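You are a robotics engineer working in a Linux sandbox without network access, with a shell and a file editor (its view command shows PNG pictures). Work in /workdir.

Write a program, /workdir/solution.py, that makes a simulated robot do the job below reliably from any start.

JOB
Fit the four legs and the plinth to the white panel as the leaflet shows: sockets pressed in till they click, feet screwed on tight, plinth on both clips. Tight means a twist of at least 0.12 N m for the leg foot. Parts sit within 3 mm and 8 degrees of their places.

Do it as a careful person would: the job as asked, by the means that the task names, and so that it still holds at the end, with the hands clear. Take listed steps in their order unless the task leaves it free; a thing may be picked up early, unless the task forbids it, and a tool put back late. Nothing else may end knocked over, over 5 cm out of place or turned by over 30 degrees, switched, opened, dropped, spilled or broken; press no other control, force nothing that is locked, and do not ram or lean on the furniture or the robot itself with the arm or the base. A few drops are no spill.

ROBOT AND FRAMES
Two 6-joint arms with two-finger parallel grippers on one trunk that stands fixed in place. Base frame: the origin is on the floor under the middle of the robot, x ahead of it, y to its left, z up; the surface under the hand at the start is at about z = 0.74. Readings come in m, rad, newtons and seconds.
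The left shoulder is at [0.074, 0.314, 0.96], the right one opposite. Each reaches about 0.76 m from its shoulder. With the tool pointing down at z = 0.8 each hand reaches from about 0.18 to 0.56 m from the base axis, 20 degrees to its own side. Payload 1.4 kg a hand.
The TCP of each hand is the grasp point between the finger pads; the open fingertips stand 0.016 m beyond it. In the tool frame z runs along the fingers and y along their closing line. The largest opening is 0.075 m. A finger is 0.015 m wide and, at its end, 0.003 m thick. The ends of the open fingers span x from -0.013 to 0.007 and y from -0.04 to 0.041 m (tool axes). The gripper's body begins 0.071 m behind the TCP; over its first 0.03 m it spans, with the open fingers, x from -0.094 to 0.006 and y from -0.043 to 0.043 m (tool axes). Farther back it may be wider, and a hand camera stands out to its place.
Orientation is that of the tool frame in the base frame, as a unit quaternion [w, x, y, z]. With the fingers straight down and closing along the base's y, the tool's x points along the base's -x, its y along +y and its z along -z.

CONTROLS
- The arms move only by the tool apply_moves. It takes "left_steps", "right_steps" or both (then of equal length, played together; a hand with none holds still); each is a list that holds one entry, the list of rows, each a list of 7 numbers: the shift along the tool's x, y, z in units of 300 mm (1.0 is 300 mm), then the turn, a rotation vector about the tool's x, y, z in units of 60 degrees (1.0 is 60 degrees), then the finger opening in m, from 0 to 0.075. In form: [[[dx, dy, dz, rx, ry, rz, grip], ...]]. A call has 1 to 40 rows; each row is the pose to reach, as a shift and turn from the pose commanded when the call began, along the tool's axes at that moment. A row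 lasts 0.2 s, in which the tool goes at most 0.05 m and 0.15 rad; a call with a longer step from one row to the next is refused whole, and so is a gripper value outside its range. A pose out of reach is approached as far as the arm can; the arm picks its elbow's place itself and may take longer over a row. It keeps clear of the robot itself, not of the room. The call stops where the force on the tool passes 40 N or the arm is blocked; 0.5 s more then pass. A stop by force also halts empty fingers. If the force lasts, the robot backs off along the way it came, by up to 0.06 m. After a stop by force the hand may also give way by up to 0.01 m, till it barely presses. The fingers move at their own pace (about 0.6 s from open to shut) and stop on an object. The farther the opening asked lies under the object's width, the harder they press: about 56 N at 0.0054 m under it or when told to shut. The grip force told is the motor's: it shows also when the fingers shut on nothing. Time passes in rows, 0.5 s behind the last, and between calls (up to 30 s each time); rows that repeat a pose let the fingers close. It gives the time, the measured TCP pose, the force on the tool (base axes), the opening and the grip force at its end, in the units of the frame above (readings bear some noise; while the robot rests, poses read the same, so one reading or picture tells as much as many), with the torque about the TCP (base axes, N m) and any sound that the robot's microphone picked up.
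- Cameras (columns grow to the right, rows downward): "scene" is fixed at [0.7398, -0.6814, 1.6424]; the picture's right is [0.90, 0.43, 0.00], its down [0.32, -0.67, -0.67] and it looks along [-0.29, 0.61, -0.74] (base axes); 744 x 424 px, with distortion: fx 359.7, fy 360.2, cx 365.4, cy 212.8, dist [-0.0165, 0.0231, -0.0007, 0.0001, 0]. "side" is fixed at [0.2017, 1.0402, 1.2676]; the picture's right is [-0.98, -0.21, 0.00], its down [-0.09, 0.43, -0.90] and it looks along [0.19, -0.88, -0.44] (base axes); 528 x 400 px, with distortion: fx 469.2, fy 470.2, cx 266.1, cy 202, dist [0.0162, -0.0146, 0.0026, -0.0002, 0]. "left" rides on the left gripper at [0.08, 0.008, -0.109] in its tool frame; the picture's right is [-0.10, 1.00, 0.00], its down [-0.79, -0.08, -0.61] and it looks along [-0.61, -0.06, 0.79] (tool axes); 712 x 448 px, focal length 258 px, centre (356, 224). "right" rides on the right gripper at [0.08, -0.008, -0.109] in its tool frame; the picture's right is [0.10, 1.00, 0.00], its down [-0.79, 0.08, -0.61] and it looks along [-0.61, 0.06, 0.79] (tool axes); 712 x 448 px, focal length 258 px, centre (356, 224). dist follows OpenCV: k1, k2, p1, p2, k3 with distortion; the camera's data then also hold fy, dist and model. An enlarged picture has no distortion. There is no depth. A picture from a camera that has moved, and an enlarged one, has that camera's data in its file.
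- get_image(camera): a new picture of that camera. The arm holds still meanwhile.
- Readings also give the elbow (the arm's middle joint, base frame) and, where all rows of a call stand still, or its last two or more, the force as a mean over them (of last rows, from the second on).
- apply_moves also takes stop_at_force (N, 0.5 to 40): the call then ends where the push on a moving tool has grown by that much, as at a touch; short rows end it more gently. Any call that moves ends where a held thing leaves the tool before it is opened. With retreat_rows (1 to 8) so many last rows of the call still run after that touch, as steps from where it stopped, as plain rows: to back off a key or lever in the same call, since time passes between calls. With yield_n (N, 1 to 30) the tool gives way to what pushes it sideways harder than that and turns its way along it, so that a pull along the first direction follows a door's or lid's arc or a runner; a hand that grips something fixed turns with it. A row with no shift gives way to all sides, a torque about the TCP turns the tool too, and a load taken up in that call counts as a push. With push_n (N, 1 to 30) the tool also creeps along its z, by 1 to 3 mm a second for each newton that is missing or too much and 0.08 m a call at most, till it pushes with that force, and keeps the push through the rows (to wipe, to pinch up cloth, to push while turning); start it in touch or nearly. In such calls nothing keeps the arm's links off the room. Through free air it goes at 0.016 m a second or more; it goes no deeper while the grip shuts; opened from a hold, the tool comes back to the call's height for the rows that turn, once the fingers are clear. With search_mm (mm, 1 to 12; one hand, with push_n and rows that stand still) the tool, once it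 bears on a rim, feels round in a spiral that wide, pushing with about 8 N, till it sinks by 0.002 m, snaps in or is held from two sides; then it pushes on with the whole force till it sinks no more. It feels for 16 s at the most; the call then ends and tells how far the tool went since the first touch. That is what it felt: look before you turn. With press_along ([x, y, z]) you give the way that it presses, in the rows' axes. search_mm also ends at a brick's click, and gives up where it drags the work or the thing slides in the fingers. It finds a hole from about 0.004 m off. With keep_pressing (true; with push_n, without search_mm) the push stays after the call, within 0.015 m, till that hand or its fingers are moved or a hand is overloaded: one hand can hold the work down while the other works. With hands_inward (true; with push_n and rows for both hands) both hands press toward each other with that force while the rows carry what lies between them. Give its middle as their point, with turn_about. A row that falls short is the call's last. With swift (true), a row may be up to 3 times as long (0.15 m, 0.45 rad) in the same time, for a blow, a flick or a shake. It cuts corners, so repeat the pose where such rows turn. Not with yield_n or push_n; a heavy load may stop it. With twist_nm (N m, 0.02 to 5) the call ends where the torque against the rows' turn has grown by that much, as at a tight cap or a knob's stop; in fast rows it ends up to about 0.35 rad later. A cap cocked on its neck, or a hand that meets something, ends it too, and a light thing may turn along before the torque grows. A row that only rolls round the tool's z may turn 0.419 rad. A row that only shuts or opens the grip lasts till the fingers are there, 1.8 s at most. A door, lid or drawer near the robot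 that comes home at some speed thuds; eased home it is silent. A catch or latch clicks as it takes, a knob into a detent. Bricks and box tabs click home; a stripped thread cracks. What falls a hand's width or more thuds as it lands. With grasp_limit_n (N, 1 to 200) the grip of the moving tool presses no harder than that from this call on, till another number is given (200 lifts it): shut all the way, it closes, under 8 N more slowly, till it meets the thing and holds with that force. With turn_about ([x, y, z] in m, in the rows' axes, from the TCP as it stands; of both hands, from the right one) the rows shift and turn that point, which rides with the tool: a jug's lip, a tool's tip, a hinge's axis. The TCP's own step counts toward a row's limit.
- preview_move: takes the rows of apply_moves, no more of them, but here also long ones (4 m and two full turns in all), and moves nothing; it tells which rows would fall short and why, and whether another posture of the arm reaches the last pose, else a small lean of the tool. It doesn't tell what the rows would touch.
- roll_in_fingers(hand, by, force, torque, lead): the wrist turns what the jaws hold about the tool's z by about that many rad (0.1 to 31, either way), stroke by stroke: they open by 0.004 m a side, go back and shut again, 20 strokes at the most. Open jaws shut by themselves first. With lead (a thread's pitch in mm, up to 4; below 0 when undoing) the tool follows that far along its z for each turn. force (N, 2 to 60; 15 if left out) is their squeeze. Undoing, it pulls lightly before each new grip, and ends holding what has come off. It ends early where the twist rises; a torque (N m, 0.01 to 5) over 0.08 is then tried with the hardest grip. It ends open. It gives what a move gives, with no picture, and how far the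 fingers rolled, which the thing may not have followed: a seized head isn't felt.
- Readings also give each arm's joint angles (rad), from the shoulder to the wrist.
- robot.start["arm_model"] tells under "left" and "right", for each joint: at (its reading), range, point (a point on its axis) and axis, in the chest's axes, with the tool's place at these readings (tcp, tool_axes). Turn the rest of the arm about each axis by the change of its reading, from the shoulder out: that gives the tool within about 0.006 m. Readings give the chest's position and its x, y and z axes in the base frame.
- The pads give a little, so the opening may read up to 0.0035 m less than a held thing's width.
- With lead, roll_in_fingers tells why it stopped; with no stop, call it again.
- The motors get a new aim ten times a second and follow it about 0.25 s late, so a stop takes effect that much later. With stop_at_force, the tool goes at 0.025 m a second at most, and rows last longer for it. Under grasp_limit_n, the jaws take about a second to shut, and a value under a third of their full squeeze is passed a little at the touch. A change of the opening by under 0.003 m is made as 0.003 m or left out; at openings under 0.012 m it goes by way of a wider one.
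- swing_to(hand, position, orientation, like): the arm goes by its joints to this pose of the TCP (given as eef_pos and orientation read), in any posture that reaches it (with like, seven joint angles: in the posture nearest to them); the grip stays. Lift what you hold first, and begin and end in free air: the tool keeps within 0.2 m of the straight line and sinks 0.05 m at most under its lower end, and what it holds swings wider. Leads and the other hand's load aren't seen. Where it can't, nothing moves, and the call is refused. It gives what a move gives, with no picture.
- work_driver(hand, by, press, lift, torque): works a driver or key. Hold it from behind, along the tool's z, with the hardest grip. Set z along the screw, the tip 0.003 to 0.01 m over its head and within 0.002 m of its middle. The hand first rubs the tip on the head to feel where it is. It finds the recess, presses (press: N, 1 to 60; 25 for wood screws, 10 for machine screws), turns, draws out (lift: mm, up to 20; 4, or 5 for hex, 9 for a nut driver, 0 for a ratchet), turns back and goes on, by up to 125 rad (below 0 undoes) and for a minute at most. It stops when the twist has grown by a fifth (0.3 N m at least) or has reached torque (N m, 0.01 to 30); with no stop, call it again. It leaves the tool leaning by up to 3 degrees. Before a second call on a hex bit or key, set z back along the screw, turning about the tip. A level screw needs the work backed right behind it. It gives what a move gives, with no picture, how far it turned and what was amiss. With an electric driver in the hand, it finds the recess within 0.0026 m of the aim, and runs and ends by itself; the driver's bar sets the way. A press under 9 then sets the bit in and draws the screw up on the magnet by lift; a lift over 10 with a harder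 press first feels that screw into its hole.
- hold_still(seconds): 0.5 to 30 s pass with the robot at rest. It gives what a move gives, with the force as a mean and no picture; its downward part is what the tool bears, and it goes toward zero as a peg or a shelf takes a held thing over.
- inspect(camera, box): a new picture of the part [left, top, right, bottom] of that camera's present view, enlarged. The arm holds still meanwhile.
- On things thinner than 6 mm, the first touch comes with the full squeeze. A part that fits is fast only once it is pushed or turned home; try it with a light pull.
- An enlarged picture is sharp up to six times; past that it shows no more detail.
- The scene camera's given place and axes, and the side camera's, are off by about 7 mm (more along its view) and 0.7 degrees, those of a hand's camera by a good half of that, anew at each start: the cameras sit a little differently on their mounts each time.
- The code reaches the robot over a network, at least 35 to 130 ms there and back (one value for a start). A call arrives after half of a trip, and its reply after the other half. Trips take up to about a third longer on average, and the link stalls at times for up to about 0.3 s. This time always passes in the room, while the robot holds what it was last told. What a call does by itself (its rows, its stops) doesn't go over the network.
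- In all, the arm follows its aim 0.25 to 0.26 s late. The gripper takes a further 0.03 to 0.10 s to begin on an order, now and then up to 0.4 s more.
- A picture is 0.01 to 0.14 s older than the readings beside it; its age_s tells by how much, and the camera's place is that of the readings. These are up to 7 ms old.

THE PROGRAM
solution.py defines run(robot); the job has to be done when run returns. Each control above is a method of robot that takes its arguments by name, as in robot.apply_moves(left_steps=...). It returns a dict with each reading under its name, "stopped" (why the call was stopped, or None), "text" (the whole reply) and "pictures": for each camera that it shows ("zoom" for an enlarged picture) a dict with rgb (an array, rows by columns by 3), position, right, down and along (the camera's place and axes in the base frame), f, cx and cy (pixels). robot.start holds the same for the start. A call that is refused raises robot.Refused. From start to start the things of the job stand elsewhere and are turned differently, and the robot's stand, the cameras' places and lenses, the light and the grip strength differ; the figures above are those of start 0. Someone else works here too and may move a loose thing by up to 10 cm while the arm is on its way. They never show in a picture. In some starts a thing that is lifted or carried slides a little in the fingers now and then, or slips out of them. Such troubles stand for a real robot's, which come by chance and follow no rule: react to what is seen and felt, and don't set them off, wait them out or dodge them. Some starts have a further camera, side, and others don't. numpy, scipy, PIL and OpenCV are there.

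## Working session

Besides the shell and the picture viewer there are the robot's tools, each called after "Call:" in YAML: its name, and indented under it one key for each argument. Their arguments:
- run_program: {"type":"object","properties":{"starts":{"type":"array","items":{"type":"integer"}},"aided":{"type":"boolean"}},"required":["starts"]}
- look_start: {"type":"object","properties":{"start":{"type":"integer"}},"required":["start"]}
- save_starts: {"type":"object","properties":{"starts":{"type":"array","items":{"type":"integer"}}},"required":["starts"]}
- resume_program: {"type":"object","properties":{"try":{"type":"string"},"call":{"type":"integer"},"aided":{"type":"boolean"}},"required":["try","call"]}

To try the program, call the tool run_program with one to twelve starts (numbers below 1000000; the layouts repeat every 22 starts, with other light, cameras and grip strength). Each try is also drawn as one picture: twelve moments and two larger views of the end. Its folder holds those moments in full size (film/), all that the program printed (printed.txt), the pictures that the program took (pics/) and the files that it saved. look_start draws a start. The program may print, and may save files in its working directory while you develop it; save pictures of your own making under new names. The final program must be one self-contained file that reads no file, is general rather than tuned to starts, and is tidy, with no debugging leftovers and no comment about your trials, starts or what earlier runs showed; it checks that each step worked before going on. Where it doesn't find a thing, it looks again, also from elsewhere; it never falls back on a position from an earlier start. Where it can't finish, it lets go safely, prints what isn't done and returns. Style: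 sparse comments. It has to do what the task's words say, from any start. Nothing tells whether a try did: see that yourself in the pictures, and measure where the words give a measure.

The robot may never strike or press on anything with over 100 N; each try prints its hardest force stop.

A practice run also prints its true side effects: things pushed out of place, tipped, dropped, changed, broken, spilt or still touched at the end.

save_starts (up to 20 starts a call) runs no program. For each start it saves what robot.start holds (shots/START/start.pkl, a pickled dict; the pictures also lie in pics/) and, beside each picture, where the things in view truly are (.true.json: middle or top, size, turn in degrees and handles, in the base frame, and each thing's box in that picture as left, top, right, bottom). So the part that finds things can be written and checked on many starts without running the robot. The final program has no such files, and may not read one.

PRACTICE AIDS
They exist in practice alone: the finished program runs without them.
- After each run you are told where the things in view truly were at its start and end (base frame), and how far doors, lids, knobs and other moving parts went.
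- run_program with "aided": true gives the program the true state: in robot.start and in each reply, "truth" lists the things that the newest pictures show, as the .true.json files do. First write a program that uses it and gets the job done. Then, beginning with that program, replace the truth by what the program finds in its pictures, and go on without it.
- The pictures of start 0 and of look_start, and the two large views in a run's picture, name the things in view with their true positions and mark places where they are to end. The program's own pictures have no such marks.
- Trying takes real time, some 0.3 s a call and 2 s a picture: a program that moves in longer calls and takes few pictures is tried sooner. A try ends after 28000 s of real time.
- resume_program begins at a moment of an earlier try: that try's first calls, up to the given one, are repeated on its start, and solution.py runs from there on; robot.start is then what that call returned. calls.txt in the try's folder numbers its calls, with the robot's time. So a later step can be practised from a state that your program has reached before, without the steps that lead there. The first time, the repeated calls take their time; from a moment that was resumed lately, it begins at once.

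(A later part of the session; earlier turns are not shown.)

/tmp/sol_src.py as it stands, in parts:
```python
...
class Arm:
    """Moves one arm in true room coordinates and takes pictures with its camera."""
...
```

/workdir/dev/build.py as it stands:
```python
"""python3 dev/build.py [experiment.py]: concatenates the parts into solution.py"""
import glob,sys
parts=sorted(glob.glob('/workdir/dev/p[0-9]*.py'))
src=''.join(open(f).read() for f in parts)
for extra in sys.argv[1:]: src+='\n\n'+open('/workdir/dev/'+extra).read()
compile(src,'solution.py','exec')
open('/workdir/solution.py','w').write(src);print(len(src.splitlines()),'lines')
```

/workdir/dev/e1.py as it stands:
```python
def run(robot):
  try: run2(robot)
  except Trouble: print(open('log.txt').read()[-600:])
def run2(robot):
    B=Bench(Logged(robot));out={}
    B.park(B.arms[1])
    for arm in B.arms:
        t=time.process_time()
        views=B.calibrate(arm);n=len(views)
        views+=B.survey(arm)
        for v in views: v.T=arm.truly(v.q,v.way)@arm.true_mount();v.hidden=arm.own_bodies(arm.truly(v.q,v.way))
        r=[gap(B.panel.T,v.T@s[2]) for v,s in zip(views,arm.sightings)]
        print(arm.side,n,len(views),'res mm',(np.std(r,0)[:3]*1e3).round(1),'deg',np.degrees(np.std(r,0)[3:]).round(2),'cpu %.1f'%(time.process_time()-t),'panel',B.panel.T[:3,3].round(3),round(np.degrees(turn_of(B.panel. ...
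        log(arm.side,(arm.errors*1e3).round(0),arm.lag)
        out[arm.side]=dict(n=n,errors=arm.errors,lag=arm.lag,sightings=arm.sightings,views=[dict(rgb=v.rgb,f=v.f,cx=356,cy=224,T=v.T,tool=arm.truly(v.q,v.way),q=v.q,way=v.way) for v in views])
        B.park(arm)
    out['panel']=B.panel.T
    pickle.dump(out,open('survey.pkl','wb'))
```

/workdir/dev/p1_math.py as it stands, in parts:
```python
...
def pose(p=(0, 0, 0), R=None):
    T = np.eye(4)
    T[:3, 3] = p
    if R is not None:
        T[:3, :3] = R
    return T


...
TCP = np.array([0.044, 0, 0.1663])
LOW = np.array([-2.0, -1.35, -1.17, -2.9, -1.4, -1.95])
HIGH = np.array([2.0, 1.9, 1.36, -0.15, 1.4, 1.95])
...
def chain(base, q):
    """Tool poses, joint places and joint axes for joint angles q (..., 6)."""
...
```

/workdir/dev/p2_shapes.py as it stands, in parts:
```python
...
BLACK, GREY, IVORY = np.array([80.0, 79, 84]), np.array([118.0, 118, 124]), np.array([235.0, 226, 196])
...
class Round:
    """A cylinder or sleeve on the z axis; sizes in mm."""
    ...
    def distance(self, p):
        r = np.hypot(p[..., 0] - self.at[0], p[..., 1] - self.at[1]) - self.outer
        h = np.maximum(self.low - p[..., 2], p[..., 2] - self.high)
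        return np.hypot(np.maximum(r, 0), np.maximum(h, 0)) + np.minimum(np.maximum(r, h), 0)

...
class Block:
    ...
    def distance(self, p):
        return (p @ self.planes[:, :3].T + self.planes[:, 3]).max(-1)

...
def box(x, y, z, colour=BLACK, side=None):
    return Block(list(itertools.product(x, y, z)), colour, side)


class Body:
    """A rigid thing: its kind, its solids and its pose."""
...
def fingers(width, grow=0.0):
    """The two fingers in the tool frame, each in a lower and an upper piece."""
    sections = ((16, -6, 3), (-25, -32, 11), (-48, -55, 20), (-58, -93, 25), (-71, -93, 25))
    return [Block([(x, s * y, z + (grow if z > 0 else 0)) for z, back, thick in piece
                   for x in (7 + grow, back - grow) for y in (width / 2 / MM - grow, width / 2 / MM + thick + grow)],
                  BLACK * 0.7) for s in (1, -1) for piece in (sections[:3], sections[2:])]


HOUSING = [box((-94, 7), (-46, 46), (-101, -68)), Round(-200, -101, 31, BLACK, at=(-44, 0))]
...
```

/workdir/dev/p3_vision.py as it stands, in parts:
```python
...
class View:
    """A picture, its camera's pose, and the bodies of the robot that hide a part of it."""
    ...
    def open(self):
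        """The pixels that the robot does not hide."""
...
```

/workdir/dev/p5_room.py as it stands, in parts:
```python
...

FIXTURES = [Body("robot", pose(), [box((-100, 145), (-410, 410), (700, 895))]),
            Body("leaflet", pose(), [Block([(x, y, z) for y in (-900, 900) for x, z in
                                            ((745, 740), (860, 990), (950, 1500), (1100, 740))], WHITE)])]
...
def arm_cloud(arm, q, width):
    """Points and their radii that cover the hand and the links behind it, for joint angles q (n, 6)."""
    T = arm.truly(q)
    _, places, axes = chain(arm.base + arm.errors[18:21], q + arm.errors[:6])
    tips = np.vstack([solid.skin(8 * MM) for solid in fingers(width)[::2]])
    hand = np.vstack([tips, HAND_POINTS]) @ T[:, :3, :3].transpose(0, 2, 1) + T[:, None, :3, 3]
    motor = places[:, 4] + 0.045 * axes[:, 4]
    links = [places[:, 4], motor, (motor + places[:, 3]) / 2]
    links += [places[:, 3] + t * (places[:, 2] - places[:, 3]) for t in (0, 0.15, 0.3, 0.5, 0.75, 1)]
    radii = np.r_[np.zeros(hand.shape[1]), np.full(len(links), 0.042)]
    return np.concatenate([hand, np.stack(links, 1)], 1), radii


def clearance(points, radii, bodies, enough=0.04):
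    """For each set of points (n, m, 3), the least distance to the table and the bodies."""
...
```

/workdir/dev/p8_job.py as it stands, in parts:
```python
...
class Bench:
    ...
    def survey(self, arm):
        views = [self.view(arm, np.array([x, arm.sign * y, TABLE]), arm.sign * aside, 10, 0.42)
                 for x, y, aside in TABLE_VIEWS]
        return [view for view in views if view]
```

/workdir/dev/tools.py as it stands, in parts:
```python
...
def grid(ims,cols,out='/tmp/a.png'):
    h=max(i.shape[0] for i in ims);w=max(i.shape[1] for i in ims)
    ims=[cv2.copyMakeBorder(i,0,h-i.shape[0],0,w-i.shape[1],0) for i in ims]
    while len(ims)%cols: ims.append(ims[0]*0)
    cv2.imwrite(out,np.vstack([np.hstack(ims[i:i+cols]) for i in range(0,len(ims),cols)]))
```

Call:
run_program:
  starts: [0]

```text
start 0: the program ran to its end; ended at 31 s after 504 calls; force stops 0; side effects: none; picture: runs/016_start0/film.png
truly, at the start (base frame, m): leg tube middle [0.327, 0.551, 0.803], turned -177.0 degrees; leg tube middle [0.63, 0.395, 0.803], turned -165.0 degrees; leg tube middle [0.38, 0.546, 0.803], turned -6.0 degrees; leg tube middle [0.588, 0.25, 0.803], turned 83.0 degrees; plinth clip middle [0.437, 0.48, 0.748], turned 169.0 degrees; plinth clip middle [0.649, 0.501, 0.748], turned -98.0 degrees; plinth board middle [0.483, -0.346, 0.82], turned 176.0 degrees; leg socket middle [0.32, 0.438, 0.76], turned 172.0 degrees; leg socket middle [0.294, 0.271, 0.761], turned 79.0 degrees; leg socket middle [0.495, 0.362, 0.761], turned -69.0 degrees; leg socket middle [0.516, 0.272, 0.76], turned -19.0 degrees; leg foot middle [0.316, -0.186, 0.762], turned -17.0 degrees; leg foot middle [0.62, -0.17, 0.762], turned 180.0 degrees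; leg foot middle [0.462, -0.459, 0.762], turned 180.0 degrees; leg foot middle [0.486, -0.242, 0.768], turned -88.0 degrees; foot block middle [0.441, -0.199, 0.752], turned -88.0 degrees
truly, at the end (base frame, m): leg tube middle [0.327, 0.551, 0.803], turned -177.0 degrees; leg tube middle [0.63, 0.395, 0.803], turned -165.0 degrees; leg tube middle [0.38, 0.546, 0.803], turned -6.0 degrees; leg tube middle [0.588, 0.25, 0.803], turned 83.0 degrees; plinth clip middle [0.437, 0.48, 0.748], turned 169.0 degrees; plinth clip middle [0.649, 0.501, 0.748], turned -98.0 degrees; plinth board middle [0.483, -0.346, 0.82], turned 176.0 degrees; leg socket middle [0.32, 0.438, 0.76], turned 172.0 degrees; leg socket middle [0.294, 0.271, 0.761], turned 79.0 degrees; leg socket middle [0.495, 0.362, 0.761], turned -69.0 degrees; leg socket middle [0.516, 0.272, 0.76], turned -19.0 degrees; leg foot middle [0.316, -0.186, 0.762], turned -17.0 degrees; leg foot middle [0.62, -0.17, 0.762], turned 180.0 degrees; leg foot middle [0.462, -0.459, 0.762], turned 180.0 degrees; leg foot middle [0.486, -0.242, 0.768], turned -88.0 degrees; socket block middle [0.394, 0.311, 0.749], turned -90.0 degrees
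```

```bash
cd /workdir/dev && cat > x9.py <<'E'
from tools import *
import re,collections
out=pickle.load(open('../runs/016_start0/prev.pkl','rb'))
c=collections.Counter(re.sub(r'[-\d.]+','#',o[2])[:150] for o in out)
for k,v in c.most_common(6):print(v,k.replace('\n','|'))
base=np.array([.06,.3,.96])
bad=[o for o in out if 'body' in o[2] or 'itself' in o[2]]
for q,T,r in sorted(bad,key=lambda o:o[0][1])[:40]:
    _,pl,_=chain(base,q);print(q.round(2),T[:3,3].round(2),pl[2].round(2),pl[3].round(2),re.findall(r'short by [\d.]+',r)[:1])
ok=np.array([o[0] for o in out if 'short' not in o[2]]);print(len(ok),ok.min(0),ok.max(0));print(ok[ok[:,1]<-.75].round(2))
E
python3 x9.py
```

```text
417 every row is in reach
47 left hand would fall short: row # (row #: the arm would meet the robot's body; short by # m and # rad; no clear posture reaches the last pose from her
18 left hand would fall short: row # (row #: joint # at its end (# is at the shoulder); short by # m and # rad; another posture of the arm reaches the la
10 left hand would fall short: row # (row #: the arm would meet the robot's body; short by # m and # rad; another posture of the arm reaches the last pos
7 left hand would fall short: row # (row #: joint # at its end (# is at the shoulder); short by # m and # rad; no clear posture reaches the last pose fr
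1 left hand would fall short: row # (row #: joint #, # at its end (# is at the shoulder); short by # m and # rad; no clear posture reaches the last pose
[ 0.26 -1.29  0.94 -0.73 -0.33 -0.09] [0.23 0.29 1.03] [-0.17  0.24  1.03] [0.04 0.29 1.17] ['short by 0.033']
[ 0.31 -1.13  1.21 -0.32 -0.18 -1.42] [0.13 0.34 0.87] [-0.15  0.23  1.07] [0.09 0.31 1.11] ['short by 0.098']
[ 0.6  -1.09  1.11 -0.49 -0.38 -0.08] [0.17 0.31 0.91] [-0.12  0.18  1.08] [0.09 0.32 1.14] ['short by 0.102']
[-1.29 -1.09  1.03 -0.9  -0.01 -1.28] [0.16 0.1  1.01] [0.   0.51 1.08] [0.07 0.27 1.16] ['short by 0.169']
[ 0.86 -1.05  1.02 -0.58 -0.07  0.2 ] [0.16 0.39 0.94] [-0.08  0.14  1.09] [0.08 0.33 1.16] ['short by 0.056']
[-0.25 -1.03  1.04 -0.4   1.01  1.09] [0.18 0.39 0.96] [-0.14  0.35  1.1 ] [0.1  0.29 1.15] ['short by 0.055']
[-1.26 -0.93  1.17 -0.58  0.66  1.65] [0.17 0.19 0.9 ] [0.   0.48 1.12] [0.08 0.24 1.12] ['short by 0.098']
[-0.74 -0.88  1.28 -0.41  0.9  -0.09] [0.17 0.38 0.91] [-0.08  0.42  1.13] [0.11 0.26 1.09] ['short by 0.015']
[-0.02 -0.81  1.13 -0.38  0.02 -1.22] [0.14 0.34 0.88] [-0.11  0.3   1.14] [0.14 0.3  1.12] ['short by 0.075']
[-0.04 -0.8   1.33 -0.82  0.43 -1.29] [0.18 0.4  0.87] [-0.11  0.31  1.14] [0.13 0.3  1.07] ['short by 0.026']
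[-0.65 -0.69  0.9  -0.61 -0.26 -0.24] [0.16 0.18 0.93] [-0.06  0.39  1.16] [0.14 0.24 1.17] ['short by 0.084']
[ 1.36 -0.62  1.03 -0.39 -0.75  0.47] [0.2  0.34 0.95] [0.03 0.17 1.17] [0.08 0.41 1.13] ['short by 0.005']
[-1.17 -0.54  1.3  -0.78  1.06  0.45] [0.21 0.29 0.89] [0.01 0.41 1.19] [0.1  0.2  1.06] ['short by 0.14']
[-0.56 -0.45  1.26 -1.77 -0.21 -0.1 ] [0.29 0.12 0.89] [-0.02  0.35  1.2 ] [0.16 0.24 1.06] ['short by 0.203']
[-0.27 -0.45  1.35 -1.08  0.24 -1.85] [0.23 0.34 0.82] [-0.03  0.33  1.2 ] [0.16 0.27 1.04] ['short by 0.03']
[-0.25 -0.43  0.84 -0.23  0.19  0.42] [0.14 0.29 0.93] [-0.03  0.32  1.2 ] [0.21 0.26 1.16] ['short by 0.039']
[ 0.15 -0.43  1.27 -0.84  0.03 -0.64] [0.14 0.34 0.82] [-0.03  0.29  1.2 ] [0.18 0.32 1.06] ['short by 0.073']
[-1.29 -0.39  0.88 -0.91  0.67  0.49] [0.2  0.11 0.93] [0.04 0.38 1.2 ] [0.11 0.14 1.14] ['short by 0.151']
[-0.3  -0.37  1.27 -1.01 -0.14 -0.4 ] [0.16 0.26 0.81] [-0.01  0.32  1.21] [0.18 0.26 1.05] ['short by 0.125']
[-1.26 -0.33  1.18 -1.23  0.95 -0.15] [0.24 0.19 0.9 ] [0.04 0.36 1.21] [0.1  0.17 1.07] ['short by 0.19']
[ 0.72 -0.28  1.2  -1.28 -0.99 -0.24] [0.27 0.31 0.88] [0.02 0.27 1.21] [0.17 0.39 1.06] ['short by 0.1']
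[ 0.54 -0.26  0.8  -0.19 -0.1  -0.84] [0.12 0.36 0.92] [0.02 0.28 1.21] [0.23 0.4  1.14] ['short by 0.027']
[-0.08 -0.21  0.98 -0.99 -0.76 -0.45] [0.24 0.19 0.88] [0.02 0.3  1.22] [0.24 0.29 1.09] ['short by 0.103']
[-1.25 -0.2   1.15 -0.65  0.82  1.81] [0.18 0.23 0.84] [0.05 0.33 1.22] [0.11 0.15 1.05] ['short by 0.212']
[ 0.06 -0.03  1.19 -1.16  0.97  0.82] [0.19 0.43 0.83] [0.07 0.3  1.22] [0.22 0.31 1.02] ['short by 0.128']
[-0.31 -0.03  1.25 -0.82  0.74 -0.74] [0.15 0.41 0.87] [0.07 0.3  1.22] [0.2  0.25 1.01] ['short by 0.03']
[-0.93  0.01  1.06 -1.23  1.03  0.07] [0.28 0.24 0.87] [0.07 0.28 1.22] [0.18 0.15 1.04] ['short by 0.158']
[-1.27  0.01  1.13 -2.06  0.07  0.96] [ 0.14 -0.05  0.86] [0.07 0.28 1.22] [0.11 0.13 1.03] ['short by 0.076']
[-1.48  0.03  1.36 -1.13  0.65 -0.89] [0.19 0.26 0.82] [0.06 0.27 1.22] [0.07 0.17 0.99] ['short by 0.17']
[ 0.88  0.1   1.19 -0.86 -0.69  1.46] [0.23 0.29 0.85] [0.09 0.33 1.22] [0.17 0.43 1.01] ['short by 0.024']
[-0.97  0.11  1.34 -2.17 -0.31 -0.63] [0.19 0.06 0.78] [0.09 0.26 1.22] [0.14 0.19 0.99] ['short by 0.334']
[ 1.15  0.13  1.02 -0.76 -0.49  1.02] [0.21 0.36 0.84] [0.08 0.35 1.22] [0.15 0.49 1.02] ['short by 0.026']
[ 1.29  0.15  1.34 -0.71 -1.07  1.66] [0.24 0.31 0.9 ] [0.08 0.36 1.22] [0.1  0.43 0.98] ['short by 0.035']
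[-0.34  0.16  1.19 -1.1   0.8  -1.62] [0.24 0.4  0.84] [0.12 0.28 1.22] [0.22 0.24 0.99] ['short by 0.03']
[-1.17  0.23  1.14 -0.53  1.1   1.89] [0.2  0.3  0.85] [0.09 0.23 1.22] [0.13 0.13 0.99] ['short by 0.184']
[ 0.81  0.25  0.88 -1.46  0.52  0.1 ] [0.19 0.55 0.8 ] [0.12 0.36 1.22] [0.23 0.48 1.02] ['short by 0.012']
[ 0.09  0.29  1.33 -1.44  0.65 -1.66] [0.16 0.45 0.79] [0.16 0.31 1.21] [0.2  0.31 0.97] ['short by 0.1']
[-0.69  0.35  0.79 -0.34  0.51  1.26] [0.15 0.28 0.85] [0.15 0.23 1.21] [0.27 0.13 1.01] ['short by 0.028']
[ 1.03  0.37  0.67 -0.52  0.34  1.81] [0.14 0.46 0.81] [0.12 0.4  1.21] [0.21 0.55 1.03] ['short by 0.06']
[-1.28  0.39  0.78 -2.16 -0.54 -0.67] [ 0.13 -0.14  0.84] [0.1  0.18 1.2 ] [0.14 0.04 1.  ] ['short by 0.481']
417 [-1.4827 -1.1713 -1.1298 -2.1855 -1.1908 -1.8896] [ 1.397   1.4723  1.3589 -0.1537  1.1805  1.8462]
[[-1.07 -1.04  0.7  -0.44  0.94  0.04]
 [ 0.27 -1.05  0.45 -0.48 -0.51  0.08]
 [-0.58 -1.14  1.35 -1.33  0.43 -0.82]
 [ 0.04 -0.88  0.76 -0.61  0.56  0.61]
 [-0.6  -0.79  0.46 -0.54 -0.5  -0.05]
 [ 0.39 -0.9   0.85 -0.54 -0.87  1.61]
 [-0.21 -0.84  1.34 -1.4  -0.    1.42]
 [ 0.03 -0.88  1.27 -0.77 -0.35  1.75]
 [-0.24 -0.83  0.15 -0.22 -0.61 -1.17]
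 [ 0.17 -1.03  0.66 -0.26  0.53  0.37]
 [ 0.03 -0.82  0.93 -0.81 -0.13 -0.55]
 [-0.82 -0.9   1.05 -1.25  0.6   0.8 ]
 [ 0.08 -1.12  0.53 -0.31  0.8   0.76]
 [-0.3  -0.97  0.87 -0.87 -0.71 -1.75]
 [-0.39 -0.76  1.03 -1.32  0.    1.22]
 [-0.01 -0.77  1.04 -1.16  0.14  0.71]
 [ 0.31 -0.91  1.13 -0.86  0.86 -0.94]
 [-0.7  -1.06  1.24 -0.82  0.63 -0.86]
 [ 0.17 -1.17  0.75 -0.42 -0.81 -0.26]
 [ 1.06 -0.89  0.76 -0.44 -0.15 -0.12]
 [ 1.27 -1.15  1.09 -1.08 -0.65 -1.35]
 [ 1.36 -0.78  0.48 -0.49 -0.64  1.16]
 [-0.85 -1.06  0.71 -0.29  0.19 -0.91]
 [ 1.39 -0.95  0.77 -0.19 -0.58  0.81]
 [-0.93 -1.11  0.95 -0.72  0.84 -0.83]
 [ 1.07 -0.94  1.31 -1.18 -0.23  0.95]
 [-1.21 -1.03  0.55 -0.26  0.43  0.61]]
```

```bash
cd /workdir/dev && cat > x9.py <<'E'
from tools import *
import re,collections
out=pickle.load(open('../runs/016_start0/prev.pkl','rb'))
class Rb: pass
r=Rb();r.start=pickle.load(open('../shots/2/start.pkl','rb'));a=Arm(r,'left')
Q=np.array([o[0] for o in out]);bad=np.array(['body' in o[2] and 'no clear' in o[2] for o in out]);ok=np.array(['short' not in o[2] for o in out])
pts,rad=arm_cloud(a,Q,.075)
for top,R in((990,55),(1010,60),(1000,70)):
    pil=[Body('p',pose(),[Round(880,top,R,BLACK,at=(60,300))])]
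    c=clearance(pts,rad,FIXTURES[:1]+pil,.1);c0=clearance(pts+Z*0,rad,[],.1)
    c=np.array([min(min(b.distance(p)-rad) for b in FIXTURES[:1]+pil) for p in pts])
    print(top,R,'bad',np.sort(c[bad])[-12:].round(3),'ok',np.sort(c[ok])[:12].round(3))
for i in np.flatnonzero(bad&(c>.012)): print(Q[i].round(2),out[i][1][:3,3].round(2),c[i].round(3),re.findall(r'short by [\d.]+',out[i][2])[:1])
for o in out:
    if 'its end' in o[2] and 'no clear' in o[2]: print(o[0].round(2),o[2][36:120])
E
python3 x9.py
```

```text
990 55 bad [-0.01  -0.01  -0.006 -0.003 -0.001  0.001  0.004  0.005  0.005  0.007  0.01   0.017] ok [-0.042 -0.025 -0.01  -0.01  -0.008 -0.005 -0.001  0.001  0.003  0.004  0.005  0.007]
1010 60 bad [-0.012 -0.011 -0.006 -0.004 -0.003 -0.001  0.001  0.004  0.005  0.007  0.01   0.017] ok [-0.042 -0.025 -0.01  -0.01  -0.008 -0.006 -0.005 -0.001 -0.001  0.001  0.003  0.004]
1000 70 bad [-0.012 -0.011 -0.008 -0.006 -0.003 -0.001  0.001  0.001  0.004  0.005  0.01   0.017] ok [-0.042 -0.025 -0.01  -0.01  -0.009 -0.008 -0.005 -0.001  0.003  0.003  0.003  0.004]
[-0.66  0.48  0.4  -0.44 -0.91 -0.36] [0.16 0.07 0.89] 0.017 ['short by 0.009']
[-1.38  0.9   0.39 -2.14  0.53 -1.84] ow 1: joint 6 at its end (1 is at the shoulder); short by 0.419 m and 1.728 rad; no 
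[-1.25  0.45  0.7  -0.57  0.21 -1.4 ] ow 1: joint 6 at its end (1 is at the shoulder); short by 0.24 m and 1.588 rad; no c
[-1.48  1.09 -0.52 -1.37  0.47 -1.81] ow 1: joint 6 at its end (1 is at the shoulder); short by 0.54 m and 1.833 rad; no c
[-1.36  0.4   0.86 -0.68  1.1  -1.03] ow 1: joint 6 at its end (1 is at the shoulder); short by 0.156 m and 1.274 rad; no 
[-1.22  0.04  1.27 -0.99  1.06 -1.36] ow 1: joint 2, 6 at its end (1 is at the shoulder); short by 0.1 m and 0.995 rad; no
[-1.15  0.48  0.69 -2.06 -0.71 -1.47] ow 1: joint 4 at its end (1 is at the shoulder); short by 0.544 m and 2.356 rad; no 
[-1.49  0.88 -0.23 -0.95  1.04 -1.35] ow 1: joint 6 at its end (1 is at the shoulder); short by 0.409 m and 1.955 rad; no 
[-0.64 -1.13  1.12 -0.46 -0.51 -1.6 ] ow 1: joint 4 at its end (1 is at the shoulder); short by 0.157 m and 1.379 rad; no 
```

```bash
cd /workdir && python3 - <<'E'
s=open('dev/p5_room.py').read()
s=s.replace("""[box((-100, 145), (-410, 410), (700, 895))]),""","""[box((-100, 145), (-410, 410), (700, 895))] + [
                Round(880, 1030, 62, BLACK, at=(60, y)) for y in (300, -300)]),""")
s=s.replace("""    links += [places[:, 3] + t * (places[:, 2] - places[:, 3]) for t in (0, 0.15, 0.3, 0.5, 0.75, 1)]""","""    links += [places[:, 3] + t * (places[:, 2] - places[:, 3]) for t in (0, 0.15, 0.3, 0.5, 0.75, 1)]""")
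open('dev/p5_room.py','w').write(s)
s=open('dev/p1_math.py').read()
s=s.replace("LOW = np.array([-2.0, -1.35,","LOW = np.array([-2.0, -1.1,")
open('dev/p1_math.py','w').write(s)
E
python3 dev/build.py h.py e1.py
```

```text
942 lines
```

Call:
run_program:
  starts: [0,3,8,10,13,14,17,19]

```text
start 0: the program ran to its end; ended at 85 s after 69 calls; force stops 0; side effects: none; picture: runs/017_start0/film.png
truly, at the start (base frame, m): leg tube middle [0.327, 0.551, 0.803], turned -177.0 degrees; leg tube middle [0.63, 0.395, 0.803], turned -165.0 degrees; leg tube middle [0.38, 0.546, 0.803], turned -6.0 degrees; leg tube middle [0.588, 0.25, 0.803], turned 83.0 degrees; plinth clip middle [0.437, 0.48, 0.748], turned 169.0 degrees; plinth clip middle [0.649, 0.501, 0.748], turned -98.0 degrees; plinth board middle [0.483, -0.346, 0.82], turned 176.0 degrees; leg socket middle [0.32, 0.438, 0.76], turned 172.0 degrees; leg socket middle [0.294, 0.271, 0.761], turned 79.0 degrees; leg socket middle [0.495, 0.362, 0.761], turned -69.0 degrees; leg socket middle [0.516, 0.272, 0.76], turned -19.0 degrees; leg foot middle [0.316, -0.186, 0.762], turned -17.0 degrees; leg foot middle [0.62, -0.17, 0.762], turned 180.0 degrees; leg foot middle [0.462, -0.459, 0.762], turned 180.0 degrees; leg foot middle [0.486, -0.242, 0.768], turned -88.0 degrees; foot block middle [0.441, -0.199, 0.752], turned -88.0 degrees
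truly, at the end (base frame, m): leg tube middle [0.327, 0.551, 0.803], turned -177.0 degrees; leg tube middle [0.63, 0.395, 0.803], turned -165.0 degrees; leg tube middle [0.38, 0.546, 0.803], turned -6.0 degrees; leg tube middle [0.588, 0.25, 0.803], turned 83.0 degrees; plinth clip middle [0.437, 0.48, 0.748], turned 169.0 degrees; plinth clip middle [0.649, 0.501, 0.748], turned -98.0 degrees; plinth board middle [0.483, -0.346, 0.82], turned 176.0 degrees; leg socket middle [0.32, 0.438, 0.76], turned 172.0 degrees; leg socket middle [0.294, 0.271, 0.761], turned 79.0 degrees; leg socket middle [0.495, 0.362, 0.761], turned -69.0 degrees; leg socket middle [0.516, 0.272, 0.76], turned -19.0 degrees; leg foot middle [0.316, -0.186, 0.762], turned -17.0 degrees; leg foot middle [0.62, -0.17, 0.762], turned 180.0 degrees; leg foot middle [0.462, -0.459, 0.762], turned 180.0 degrees; leg foot middle [0.486, -0.242, 0.768], turned -88.0 degrees; socket block middle [0.394, 0.311, 0.749], turned -90.0 degrees
left 9 16 res mm [0.1 0.2 0.2] deg [0.06 0.03 0.05] cpu 1.8 panel [0.453 0.051 0.758] 0.1
right 9 16 res mm [0.2 0.3 0.3] deg [0.07 0.09 0.06] cpu 1.8 panel [0.453 0.051 0.758] 0.1

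start 3: the program ran to its end; ended at 92 s after 68 calls; force stops 0; side effects: none; picture: runs/017_start3/film.png
truly, at the start (base frame, m): leg tube middle [0.367, 0.498, 0.803], turned 76.0 degrees; leg tube middle [0.538, 0.553, 0.803], turned -91.0 degrees; leg tube middle [0.558, 0.332, 0.803], turned 159.0 degrees; leg tube middle [0.435, 0.505, 0.803], turned -42.0 degrees; plinth clip middle [0.622, 0.422, 0.748], turned 1.0 degrees; plinth clip middle [0.537, 0.405, 0.748], turned -128.0 degrees; plinth board middle [0.495, -0.309, 0.82], turned 175.0 degrees; leg socket middle [0.293, 0.571, 0.76], turned 16.0 degrees; leg socket middle [0.299, 0.324, 0.761], turned 38.0 degrees; leg socket middle [0.444, 0.414, 0.767], turned -90.0 degrees; leg socket middle [0.3, 0.408, 0.761], turned 172.0 degrees; leg foot middle [0.338, -0.126, 0.762], turned -115.0 degrees; leg foot middle [0.547, -0.414, 0.762], turned -106.0 degrees; leg foot middle [0.337, -0.213, 0.762], turned -71.0 degrees; leg foot middle [0.636, -0.115, 0.762], turned -154.0 degrees; end unit floor middle [0.46, 0.1, 0.749], turned -90.0 degrees
truly, at the end (base frame, m): leg tube middle [0.367, 0.498, 0.803], turned 76.0 degrees; leg tube middle [0.538, 0.553, 0.803], turned -91.0 degrees; leg tube middle [0.558, 0.332, 0.803], turned 159.0 degrees; leg tube middle [0.435, 0.505, 0.803], turned -42.0 degrees; plinth clip middle [0.622, 0.422, 0.748], turned 1.0 degrees; plinth clip middle [0.537, 0.405, 0.748], turned -128.0 degrees; plinth board middle [0.495, -0.309, 0.82], turned 175.0 degrees; leg socket middle [0.293, 0.571, 0.76], turned 16.0 degrees; leg socket middle [0.299, 0.324, 0.761], turned 38.0 degrees; leg socket middle [0.444, 0.414, 0.767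], turned -90.0 degrees; leg socket middle [0.3, 0.408, 0.761], turned 172.0 degrees; leg foot middle [0.338, -0.126, 0.762], turned -115.0 degrees; leg foot middle [0.547, -0.414, 0.762], turned -106.0 degrees; leg foot middle [0.337, -0.213, 0.762], turned -71.0 degrees; leg foot middle [0.636, -0.115, 0.762], turned -154.0 degrees; socket block middle [0.4, 0.37, 0.749], turned -90.0 degrees
left 9 16 res mm [0.2 0.2 0.2] deg [0.03 0.06 0.05] cpu 1.8 panel [0.461 0.101 0.758] -0.1
right 9 15 res mm [0.2 0.2 0.2] deg [0.06 0.06 0.03] cpu 1.7 panel [0.461 0.101 0.758] -0.1

start 8: the program ran to its end; ended at 86 s after 69 calls; force stops 0; side effects: none; picture: runs/017_start8/film.png
truly, at the start (base frame, m): leg tube middle [0.435, 0.36, 0.803], turned -158.0 degrees; leg tube middle [0.411, 0.453, 0.803], turned -90.0 degrees; leg tube middle [0.629, 0.066, 0.803], turned 5.0 degrees; leg tube middle [0.628, 0.243, 0.803], turned 64.0 degrees; plinth clip middle [0.629, 0.412, 0.748], turned -169.0 degrees; plinth clip middle [0.545, 0.188, 0.748], turned 114.0 degrees; plinth board middle [0.502, -0.448, 0.82], turned -179.0 degrees; leg socket middle [0.335, 0.315, 0.761], turned -131.0 degrees; leg socket middle [0.301, 0.207, 0.761], turned 61.0 degrees; leg socket middle [0.531, 0.469, 0.76], turned -64.0 degrees; leg socket middle [0.556, 0.273, 0.76], turned 4.0 degrees; leg foot middle [0.421, -0.275, 0.768], turned -89.0 degrees; leg foot middle [0.333, -0.263, 0.762], turned 135.0 degrees; leg foot middle [0.57, -0.312, 0.758], turned 88.0 degrees; leg foot middle [0.666, -0.222, 0.762], turned -4.0 degrees; end unit floor middle [0.46, -0.05, 0.749], turned -90.0 degrees
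truly, at the end (base frame, m): leg tube middle [0.435, 0.36, 0.803], turned -158.0 degrees; leg tube middle [0.411, 0.453, 0.803], turned -90.0 degrees; leg tube middle [0.629, 0.066, 0.803], turned 5.0 degrees; leg tube middle [0.628, 0.243, 0.803], turned 64.0 degrees; plinth clip middle [0.629, 0.412, 0.748], turned -169.0 degrees; plinth clip middle [0.545, 0.188, 0.748], turned 114.0 degrees; plinth board middle [0.502, -0.448, 0.82], turned -179.0 degrees; leg socket middle [0.335, 0.315, 0.761], turned -131.0 degrees; leg socket middle [0.301, 0.207, 0.761], turned 61.0 degrees; leg socket middle [0.531, 0.469, 0.76], turned -64.0 degrees; leg socket middle [0.556, 0.273, 0.76], turned 4.0 degrees; leg foot middle [0.421, -0.275, 0.768], turned -89.0 degrees; leg foot middle [0.333, -0.263, 0.762], turned 135.0 degrees; leg foot middle [0.57, -0.312, 0.758], turned 88.0 degrees; leg foot middle [0.666, -0.222, 0.762], turned -4.0 degrees; plinth rest middle [0.502, -0.452, 0.757], turned -89.0 degrees
left 9 16 res mm [0.3 0.2 0.3] deg [0.06 0.09 0.05] cpu 1.8 panel [ 0.451 -0.049  0.758] 0.2
right 9 16 res mm [0.2 0.2 0.2] deg [0.05 0.07 0.03] cpu 1.8 panel [ 0.451 -0.049  0.758] 0.2

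start 10: the program ran to its end; ended at 84 s after 65 calls; force stops 0; side effects: none; picture: runs/017_start10/film.png
truly, at the start (base frame, m): leg tube middle [0.326, 0.492, 0.803], turned 89.0 degrees; leg tube middle [0.427, 0.391, 0.803], turned -5.0 degrees; leg tube middle [0.496, 0.467, 0.803], turned 165.0 degrees; leg tube middle [0.644, 0.233, 0.803], turned 125.0 degrees; plinth clip middle [0.582, 0.435, 0.748], turned 50.0 degrees; plinth clip middle [0.535, 0.213, 0.748], turned 102.0 degrees; plinth board middle [0.486, -0.448, 0.82], turned -177.0 degrees; leg socket middle [0.599, 0.349, 0.76], turned -68.0 degrees; leg socket middle [0.405, 0.522, 0.76], turned 175.0 degrees; leg socket middle [0.302, 0.36, 0.76], turned 30.0 degrees; leg socket middle [0.436, 0.233, 0.767], turned -80.0 degrees; leg foot middle [0.629, -0.213, 0.762], turned 78.0 degrees; leg foot middle [0.329, -0.207, 0.762], turned -37.0 degrees; leg foot middle [0.701, -0.315, 0.762], turned 12.0 degrees; leg foot middle [0.666, -0.109, 0.762], turned 150.0 degrees; socket block middle [0.386, 0.269, 0.749], turned -80.0 degrees
truly, at the end (base frame, m): leg tube middle [0.326, 0.492, 0.803], turned 89.0 degrees; leg tube middle [0.427, 0.391, 0.803], turned -5.0 degrees; leg tube middle [0.496, 0.467, 0.803], turned 165.0 degrees; leg tube middle [0.644, 0.233, 0.803], turned 125.0 degrees; plinth clip middle [0.582, 0.435, 0.748], turned 50.0 degrees; plinth clip middle [0.535, 0.213, 0.748], turned 102.0 degrees; plinth board middle [0.486, -0.448, 0.82], turned -177.0 degrees; leg socket middle [0.599, 0.349, 0.76], turned -68.0 degrees; leg socket middle [0.405, 0.522, 0.76], turned 175.0 degrees; leg socket middle [0.302, 0.36, 0.76], turned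 30.0 degrees; leg socket middle [0.436, 0.233, 0.767], turned -80.0 degrees; leg foot middle [0.629, -0.213, 0.762], turned 78.0 degrees; leg foot middle [0.329, -0.207, 0.762], turned -37.0 degrees; leg foot middle [0.701, -0.315, 0.762], turned 12.0 degrees; leg foot middle [0.666, -0.109, 0.762], turned 150.0 degrees; plinth rest middle [0.486, -0.452, 0.757], turned -87.0 degrees
left 9 15 res mm [0.3 0.4 0.2] deg [0.05 0.07 0.07] cpu 1.8 panel [ 0.464 -0.001  0.758] -0.3
right 9 15 res mm [0.1 0.3 0.2] deg [0.09 0.1  0.03] cpu 1.8 panel [ 0.464 -0.001  0.758] -0.3

start 13: the program ran to its end; ended at 88 s after 70 calls; force stops 0; side effects: none; picture: runs/017_start13/film.png
truly, at the start (base frame, m): leg tube middle [0.286, 0.438, 0.803], turned -1.0 degrees; leg tube middle [0.563, 0.267, 0.803], turned -160.0 degrees; leg tube middle [0.681, 0.435, 0.803], turned -176.0 degrees; leg tube middle [0.562, 0.456, 0.803], turned -83.0 degrees; plinth clip middle [0.502, 0.344, 0.748], turned 112.0 degrees; plinth clip middle [0.483, 0.255, 0.748], turned 179.0 degrees; plinth board middle [0.439, -0.395, 0.82], turned -162.0 degrees; leg socket middle [0.258, 0.359, 0.761], turned -81.0 degrees; leg socket middle [0.306, 0.276, 0.767], turned -90.0 degrees; leg socket middle [0.432, 0.605, 0.76], turned -60.0 degrees; leg socket middle [0.412, 0.489, 0.76], turned 106.0 degrees; leg foot middle [0.31, -0.148, 0.762], turned 179.0 degrees; leg foot middle [0.295, -0.253, 0.762], turned 28.0 degrees; leg foot middle [0.471, -0.199, 0.768], turned -91.0 degrees; leg foot middle [0.557, -0.155, 0.762], turned -90.0 degrees; socket block middle [0.35, 0.32, 0.749], turned -90.0 degrees
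truly, at the end (base frame, m): leg tube middle [0.286, 0.438, 0.803], turned -1.0 degrees; leg tube middle [0.563, 0.267, 0.803], turned -160.0 degrees; leg tube middle [0.681, 0.435, 0.803], turned -176.0 degrees; leg tube middle [0.562, 0.456, 0.803], turned -83.0 degrees; plinth clip middle [0.502, 0.344, 0.748], turned 112.0 degrees; plinth clip middle [0.483, 0.255, 0.748], turned 179.0 degrees; plinth board middle [0.439, -0.395, 0.82], turned -162.0 degrees; leg socket middle [0.258, 0.359, 0.761], turned -81.0 degrees; leg socket middle [0.306, 0.276, 0.767], turned -90.0 degrees; leg socket middle [0.432, 0.605, 0.76], turned -60.0 degrees; leg socket middle [0.412, 0.489, 0.76], turned 106.0 degrees; leg foot middle [0.31, -0.148, 0.762], turned 179.0 degrees; leg foot middle [0.295, -0.253, 0.762], turned 28.0 degrees; leg foot middle [0.471, -0.199, 0.768], turned -91.0 degrees; leg foot middle [0.557, -0.155, 0.762], turned -90.0 degrees; socket block middle [0.35, 0.32, 0.749], turned -90.0 degrees
left 9 16 res mm [0.4 0.5 0.3] deg [0.04 0.13 0.05] cpu 1.8 panel [0.389 0.048 0.758] -0.3
right 9 16 res mm [0.2 0.2 0.3] deg [0.06 0.07 0.03] cpu 1.8 panel [0.389 0.048 0.758] -0.3

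start 14: the program ran to its end; ended at 89 s after 69 calls; force stops 0; side effects: none; picture: runs/017_start14/film.png
truly, at the start (base frame, m): leg tube middle [0.282, 0.352, 0.803], turned 4.0 degrees; leg tube middle [0.253, 0.472, 0.803], turned 67.0 degrees; leg tube middle [0.511, 0.451, 0.803], turned 60.0 degrees; leg tube middle [0.56, 0.362, 0.803], turned 132.0 degrees; plinth clip middle [0.478, 0.279, 0.748], turned -84.0 degrees; plinth clip middle [0.485, 0.182, 0.748], turned -64.0 degrees; plinth board middle [0.543, -0.483, 0.82], turned -160.0 degrees; leg socket middle [0.251, 0.244, 0.761], turned -53.0 degrees; leg socket middle [0.416, 0.435, 0.76], turned 40.0 degrees; leg socket middle [0.378, 0.333, 0.76], turned -55.0 degrees; leg socket middle [0.394, 0.176, 0.767], turned -90.0 degrees; leg foot middle [0.271, -0.386, 0.762], turned 58.0 degrees; leg foot middle [0.274, -0.291, 0.762], turned 100.0 degrees; leg foot middle [0.459, -0.271, 0.768], turned -90.0 degrees; leg foot middle [0.623, -0.182, 0.762], turned -55.0 degrees; foot block middle [0.415, -0.315, 0.752], turned -90.0 degrees
truly, at the end (base frame, m): leg tube middle [0.282, 0.352, 0.803], turned 4.0 degrees; leg tube middle [0.253, 0.472, 0.803], turned 67.0 degrees; leg tube middle [0.511, 0.451, 0.803], turned 60.0 degrees; leg tube middle [0.56, 0.362, 0.803], turned 132.0 degrees; plinth clip middle [0.478, 0.279, 0.748], turned -84.0 degrees; plinth clip middle [0.485, 0.182, 0.748], turned -64.0 degrees; plinth board middle [0.543, -0.483, 0.82], turned -160.0 degrees; leg socket middle [0.251, 0.244, 0.761], turned -53.0 degrees; leg socket middle [0.416, 0.435, 0.76], turned 40.0 degrees; leg socket middle [0.378, 0.333, 0.76], turned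 -55.0 degrees; leg socket middle [0.394, 0.176, 0.767], turned -90.0 degrees; leg foot middle [0.271, -0.386, 0.762], turned 58.0 degrees; leg foot middle [0.274, -0.291, 0.762], turned 100.0 degrees; leg foot middle [0.459, -0.271, 0.768], turned -90.0 degrees; leg foot middle [0.623, -0.182, 0.762], turned -55.0 degrees; foot block middle [0.415, -0.315, 0.752], turned -90.0 degrees
left 9 16 res mm [0.1 0.1 0.2] deg [0.04 0.06 0.04] cpu 1.8 panel [ 0.401 -0.047  0.758] 0.2
right 9 16 res mm [0.2 0.1 0.2] deg [0.07 0.05 0.02] cpu 1.8 panel [ 0.401 -0.047  0.758] 0.2

start 17: the program ran to its end; ended at 86 s after 70 calls; force stops 0; side effects: none; picture: runs/017_start17/film.png
truly, at the start (base frame, m): leg tube middle [0.334, 0.517, 0.803], turned -3.0 degrees; leg tube middle [0.389, 0.577, 0.803], turned 111.0 degrees; leg tube middle [0.454, 0.575, 0.803], turned 131.0 degrees; leg tube middle [0.579, 0.53, 0.803], turned 84.0 degrees; plinth clip middle [0.589, 0.438, 0.748], turned -129.0 degrees; plinth clip middle [0.581, 0.333, 0.748], turned -126.0 degrees; plinth board middle [0.587, -0.332, 0.82], turned -155.0 degrees; leg socket middle [0.327, 0.432, 0.761], turned -24.0 degrees; leg socket middle [0.375, 0.317, 0.767], turned -96.0 degrees; leg socket middle [0.495, 0.499, 0.76], turned 85.0 degrees; leg socket middle [0.462, 0.309, 0.767], turned -96.0 degrees; leg foot middle [0.457, -0.119, 0.768], turned -87.0 degrees; leg foot middle [0.461, -0.206, 0.768], turned -87.0 degrees; leg foot middle [0.356, -0.105, 0.762], turned 65.0 degrees; leg foot middle [0.374, -0.246, 0.762], turned -99.0 degrees; socket block middle [0.423, 0.357, 0.749], turned -96.0 degrees
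truly, at the end (base frame, m): leg tube middle [0.334, 0.517, 0.803], turned -3.0 degrees; leg tube middle [0.389, 0.577, 0.803], turned 111.0 degrees; leg tube middle [0.454, 0.575, 0.803], turned 131.0 degrees; leg tube middle [0.579, 0.53, 0.803], turned 84.0 degrees; plinth clip middle [0.589, 0.438, 0.748], turned -129.0 degrees; plinth clip middle [0.581, 0.333, 0.748], turned -126.0 degrees; plinth board middle [0.587, -0.332, 0.82], turned -155.0 degrees; leg socket middle [0.327, 0.432, 0.761], turned -24.0 degrees; leg socket middle [0.375, 0.317, 0.767], turned -96.0 degrees; leg socket middle [0.495, 0.499, 0.76], turned 85.0 degrees; leg socket middle [0.462, 0.309, 0.767], turned -96.0 degrees; leg foot middle [0.457, -0.119, 0.768], turned -87.0 degrees; leg foot middle [0.461, -0.206, 0.768], turned -87.0 degrees; leg foot middle [0.356, -0.105, 0.762], turned 65.0 degrees; leg foot middle [0.374, -0.246, 0.762], turned -99.0 degrees; socket block middle [0.423, 0.357, 0.749], turned -96.0 degrees
left 9 16 res mm [0.3 0.2 0.1] deg [0.05 0.04 0.06] cpu 1.8 panel [0.444 0.112 0.758] 1.4
right 9 16 res mm [0.1 0.2 0.1] deg [0.04 0.05 0.04] cpu 1.7 panel [0.444 0.112 0.758] 1.4

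start 19: the program ran to its end; ended at 80 s after 67 calls; force stops 0; side effects: none; picture: runs/017_start19/film.png
truly, at the start (base frame, m): leg tube middle [0.474, 0.419, 0.803], turned 120.0 degrees; leg tube middle [0.407, 0.299, 0.803], turned -144.0 degrees; leg tube middle [0.554, 0.359, 0.803], turned -108.0 degrees; leg tube middle [0.531, 0.222, 0.803], turned 96.0 degrees; plinth clip middle [0.624, 0.13, 0.748], turned 164.0 degrees; plinth clip middle [0.538, 0.118, 0.748], turned -176.0 degrees; plinth board middle [0.482, -0.495, 0.82], turned 175.0 degrees; leg socket middle [0.295, 0.195, 0.76], turned -140.0 degrees; leg socket middle [0.353, 0.402, 0.76], turned 30.0 degrees; leg socket middle [0.678, 0.285, 0.76], turned 72.0 degrees; leg socket middle [0.444, 0.126, 0.767], turned -90.0 degrees; leg foot middle [0.621, -0.384, 0.762], turned -92.0 degrees; leg foot middle [0.364, -0.641, 0.762], turned 139.0 degrees; leg foot middle [0.504, -0.31, 0.768], turned -88.0 degrees; leg foot middle [0.33, -0.41, 0.762], turned -83.0 degrees; plinth rest middle [0.482, -0.499, 0.757], turned -95.0 degrees
truly, at the end (base frame, m): leg tube middle [0.474, 0.419, 0.803], turned 120.0 degrees; leg tube middle [0.407, 0.299, 0.803], turned -144.0 degrees; leg tube middle [0.554, 0.359, 0.803], turned -108.0 degrees; leg tube middle [0.531, 0.222, 0.803], turned 96.0 degrees; plinth clip middle [0.624, 0.13, 0.748], turned 164.0 degrees; plinth clip middle [0.538, 0.118, 0.748], turned -176.0 degrees; plinth board middle [0.482, -0.495, 0.82], turned 175.0 degrees; leg socket middle [0.295, 0.195, 0.76], turned -140.0 degrees; leg socket middle [0.353, 0.402, 0.76], turned 30.0 degrees; leg socket middle [0.678, 0.285, 0.76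], turned 72.0 degrees; leg socket middle [0.444, 0.126, 0.767], turned -90.0 degrees; leg foot middle [0.621, -0.384, 0.762], turned -92.0 degrees; leg foot middle [0.364, -0.641, 0.762], turned 139.0 degrees; leg foot middle [0.504, -0.31, 0.768], turned -88.0 degrees; leg foot middle [0.33, -0.41, 0.762], turned -83.0 degrees; plinth rest middle [0.482, -0.499, 0.757], turned -95.0 degrees
left 9 16 res mm [0.3 0.3 0.3] deg [0.07 0.09 0.05] cpu 1.8 panel [ 0.459 -0.09   0.758] 0.6
right 9 15 res mm [0.2 0.2 0.2] deg [0.04 0.04 0.03] cpu 1.8 panel [ 0.459 -0.09   0.758] 0.6
```

```bash
cd /workdir/dev && cat >> tools.py <<'E'

import os
def load_survey(s,run='017'):
    d=pickle.load(open(f'/workdir/runs/{run}_start{s}/survey.pkl','rb'));V={}
    for side in('left','right'):
        V[side]=[View(v,v['T'],[Body('hand',v['tool'],fingers(.075,1.5)),Body('hand',v['tool'],HOUSING)]) for v in d[side]['views']]
    return d,V
def truth(s):
    th={}
    for f in glob.glob(f'/workdir/shots/{s%22}/pics/*.true.json'):
        for t in json.load(open(f))['things']: th[(t['name'],tuple(t['centre']))]=t
    return list(th.values())
E
cat > x10.py <<'E'
from tools import *
d,V=load_survey(13)
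ims=[]
for v in V['left'][9:]+V['right'][9:]+V['left'][:1]:
    im=v.rgb[:,:,::-1].copy();e=v.open.astype('uint8');im[(cv2.dilate(e,np.ones((3,3)))-e)>0]=(0,0,255)
    ims.append(cv2.resize(im,None,fx=.85,fy=.85))
grid(ims,3)
for s in [0,3,8,10,13,14,17,19]:
    d,V=load_survey(s)
    for side in V: print(s,side[0],(d[side]['errors']*1e3).round(0).astype(int).tolist(),(d[side]['lag'][1]*1e3).round(0),(d[side]['lag'][-1]*1e3).round(0))
E
python3 x10.py
```

```text
0 l [0, 1, 3, 28, 3, 11, 0, 1, 0, -2, 2, 0, -2, -1, 0, -1, 0, -1, 0, 0, -2, 3, -11, 0, -1, -3, 8, -2, 3, 1] [ 5. 13. 15.  7.  8.  8.] [ -5. -15. -13.  -6.  -8.  -8.]
0 r [-3, 1, 10, 17, 11, 32, 0, 0, 1, -3, 5, 0, -2, -1, 0, 0, -1, -1, -1, 1, 1, -4, -9, 0, -1, -1, 1, -4, 6, -1] [ 4. 12. 10.  8.  7.  6.] [ -4. -11. -14.  -6.  -8.  -8.]
3 l [0, 4, 3, -8, 8, -4, 0, 0, 1, 4, 8, 0, -2, 0, 0, 0, 0, 0, 0, 0, 1, 3, -12, 0, -1, -3, 0, 9, -2, 2] [ 6. 13.  7.  9.  7.  7.] [ -4.  -7. -14.  -6.  -7.  -9.]
3 r [-17, 3, 15, -12, 41, -26, 0, 0, 1, -4, 10, 0, -2, 0, 0, 0, 0, 0, -1, 2, 2, -5, -15, 0, -2, 3, -1, -7, -1, -1] [ 5. 13.  8.  7. 10.  7.] [-6. -9. -8. -8. -9. -7.]
8 l [0, 7, 2, 45, -3, -46, 0, 0, 0, -3, 5, 0, -3, -1, 0, 0, 0, -1, 0, 0, 0, 2, -5, 0, 2, 0, -1, -9, 5, 2] [ 2. 14. 11. 10. 10. 10.] [ -5. -12. -16.  -8.  -6.  -7.]
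8 r [-10, -2, 6, -46, 34, 31, 0, 0, 1, -5, 0, 0, -2, 0, 0, 0, 0, -1, -18, 1, 1, -5, -5, 0, 0, 1, -2, -3, 6, -2] [ 5. 11.  7. 11.  9.  6.] [ -4.  -9. -12.  -6.  -9.  -8.]
10 l [-1, 6, 10, -37, -9, -15, 0, 0, 1, 0, 3, 0, 0, 0, 0, 0, 1, 1, 0, 0, 4, 6, -17, 0, 1, -1, -5, 8, 0, 2] [ 4. 12.  9.  8.  9.  8.] [ -5.  -8. -14.  -5.  -9. -10.]
10 r [3, 4, 15, -31, -41, 10, 0, 0, 2, -3, 5, 0, -2, 0, 0, 0, 0, -1, -2, 7, 3, -3, -16, 0, 0, -2, -2, -6, 5, 1] [ 4. 12.  6. 10.  8.  7.] [ -4.  -8. -12.  -8.  -9.  -8.]
13 l [-1, -3, -1, 79, -19, -33, 0, 1, 1, 8, 7, 0, -2, -2, -1, -1, 0, 0, 0, 0, -4, 6, -7, 0, -3, -1, -1, 1, -3, 2] [ 5. 12. 11.  8.  8.  8.] [ -4. -10. -12.  -8.  -7.  -6.]
13 r [-5, 7, 11, -30, -4, -9, 0, 0, 1, -3, 6, 0, -2, 0, 0, 0, 0, -1, -29, 1, 3, -4, -14, 0, -1, 3, -1, 7, -1, -2] [ 4. 11. 13.  9. 10.  6.] [ -4. -12. -11.  -8.  -8.  -7.]
14 l [0, 3, 4, 39, 14, -14, 0, 0, 0, 0, 4, 0, -2, 0, 0, 0, 0, 0, 0, 0, -1, 5, -9, 0, -4, 0, 0, 2, 3, 0] [ 4. 17.  8.  9.  9.  9.] [ -4.  -8. -19.  -3.  -8.  -8.]
14 r [8, -1, 9, -11, -21, -24, 0, 0, 1, -3, -3, 0, -2, 0, 0, 0, 0, -1, -8, 4, 1, -1, -7, 0, 1, -4, -2, 4, 4, 4] [ 3. 15. 10.  8.  9. 10.] [ -7.  -8. -16.  -7.  -8.  -9.]
17 l [0, 3, 7, 76, 61, -37, 0, 0, 1, 6, 2, 0, -1, 0, 0, 0, 0, 0, 0, 0, 0, 1, -8, 0, 0, -3, -4, -4, 2, 4] [ 2. 14.  9. 10. 10.  9.] [ -7. -11. -14.  -7.  -6.  -6.]
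17 r [20, -3, 7, -4, 10, 37, 0, 1, 1, 0, 11, 0, -2, 0, 0, 0, 0, -1, -6, 5, 0, -4, -9, 0, -3, -1, 5, 0, 6, 0] [ 5. 14.  8. 10. 10.  9.] [ -5.  -9. -14.  -8.  -7.  -6.]
19 l [0, 1, 8, 23, 39, -60, 0, 0, 1, -6, 3, 0, -2, 0, 0, 0, 0, 0, 0, 0, -2, 4, -14, 0, -3, 1, 6, 1, 7, 2] [ 6. 13. 10.  8.  8.  8.] [ -5. -10. -11.  -9.  -8.  -9.]
19 r [2, 9, 4, -9, 41, -4, 0, 0, 1, 1, -1, 0, -2, 0, 0, 0, 0, -1, 0, 3, 0, -8, -20, 0, -1, 0, 1, -1, 3, 0] [ 4. 12.  9.  7.  7.  7.] [ -2.  -8. -11.  -7.  -9.  -7.]
```

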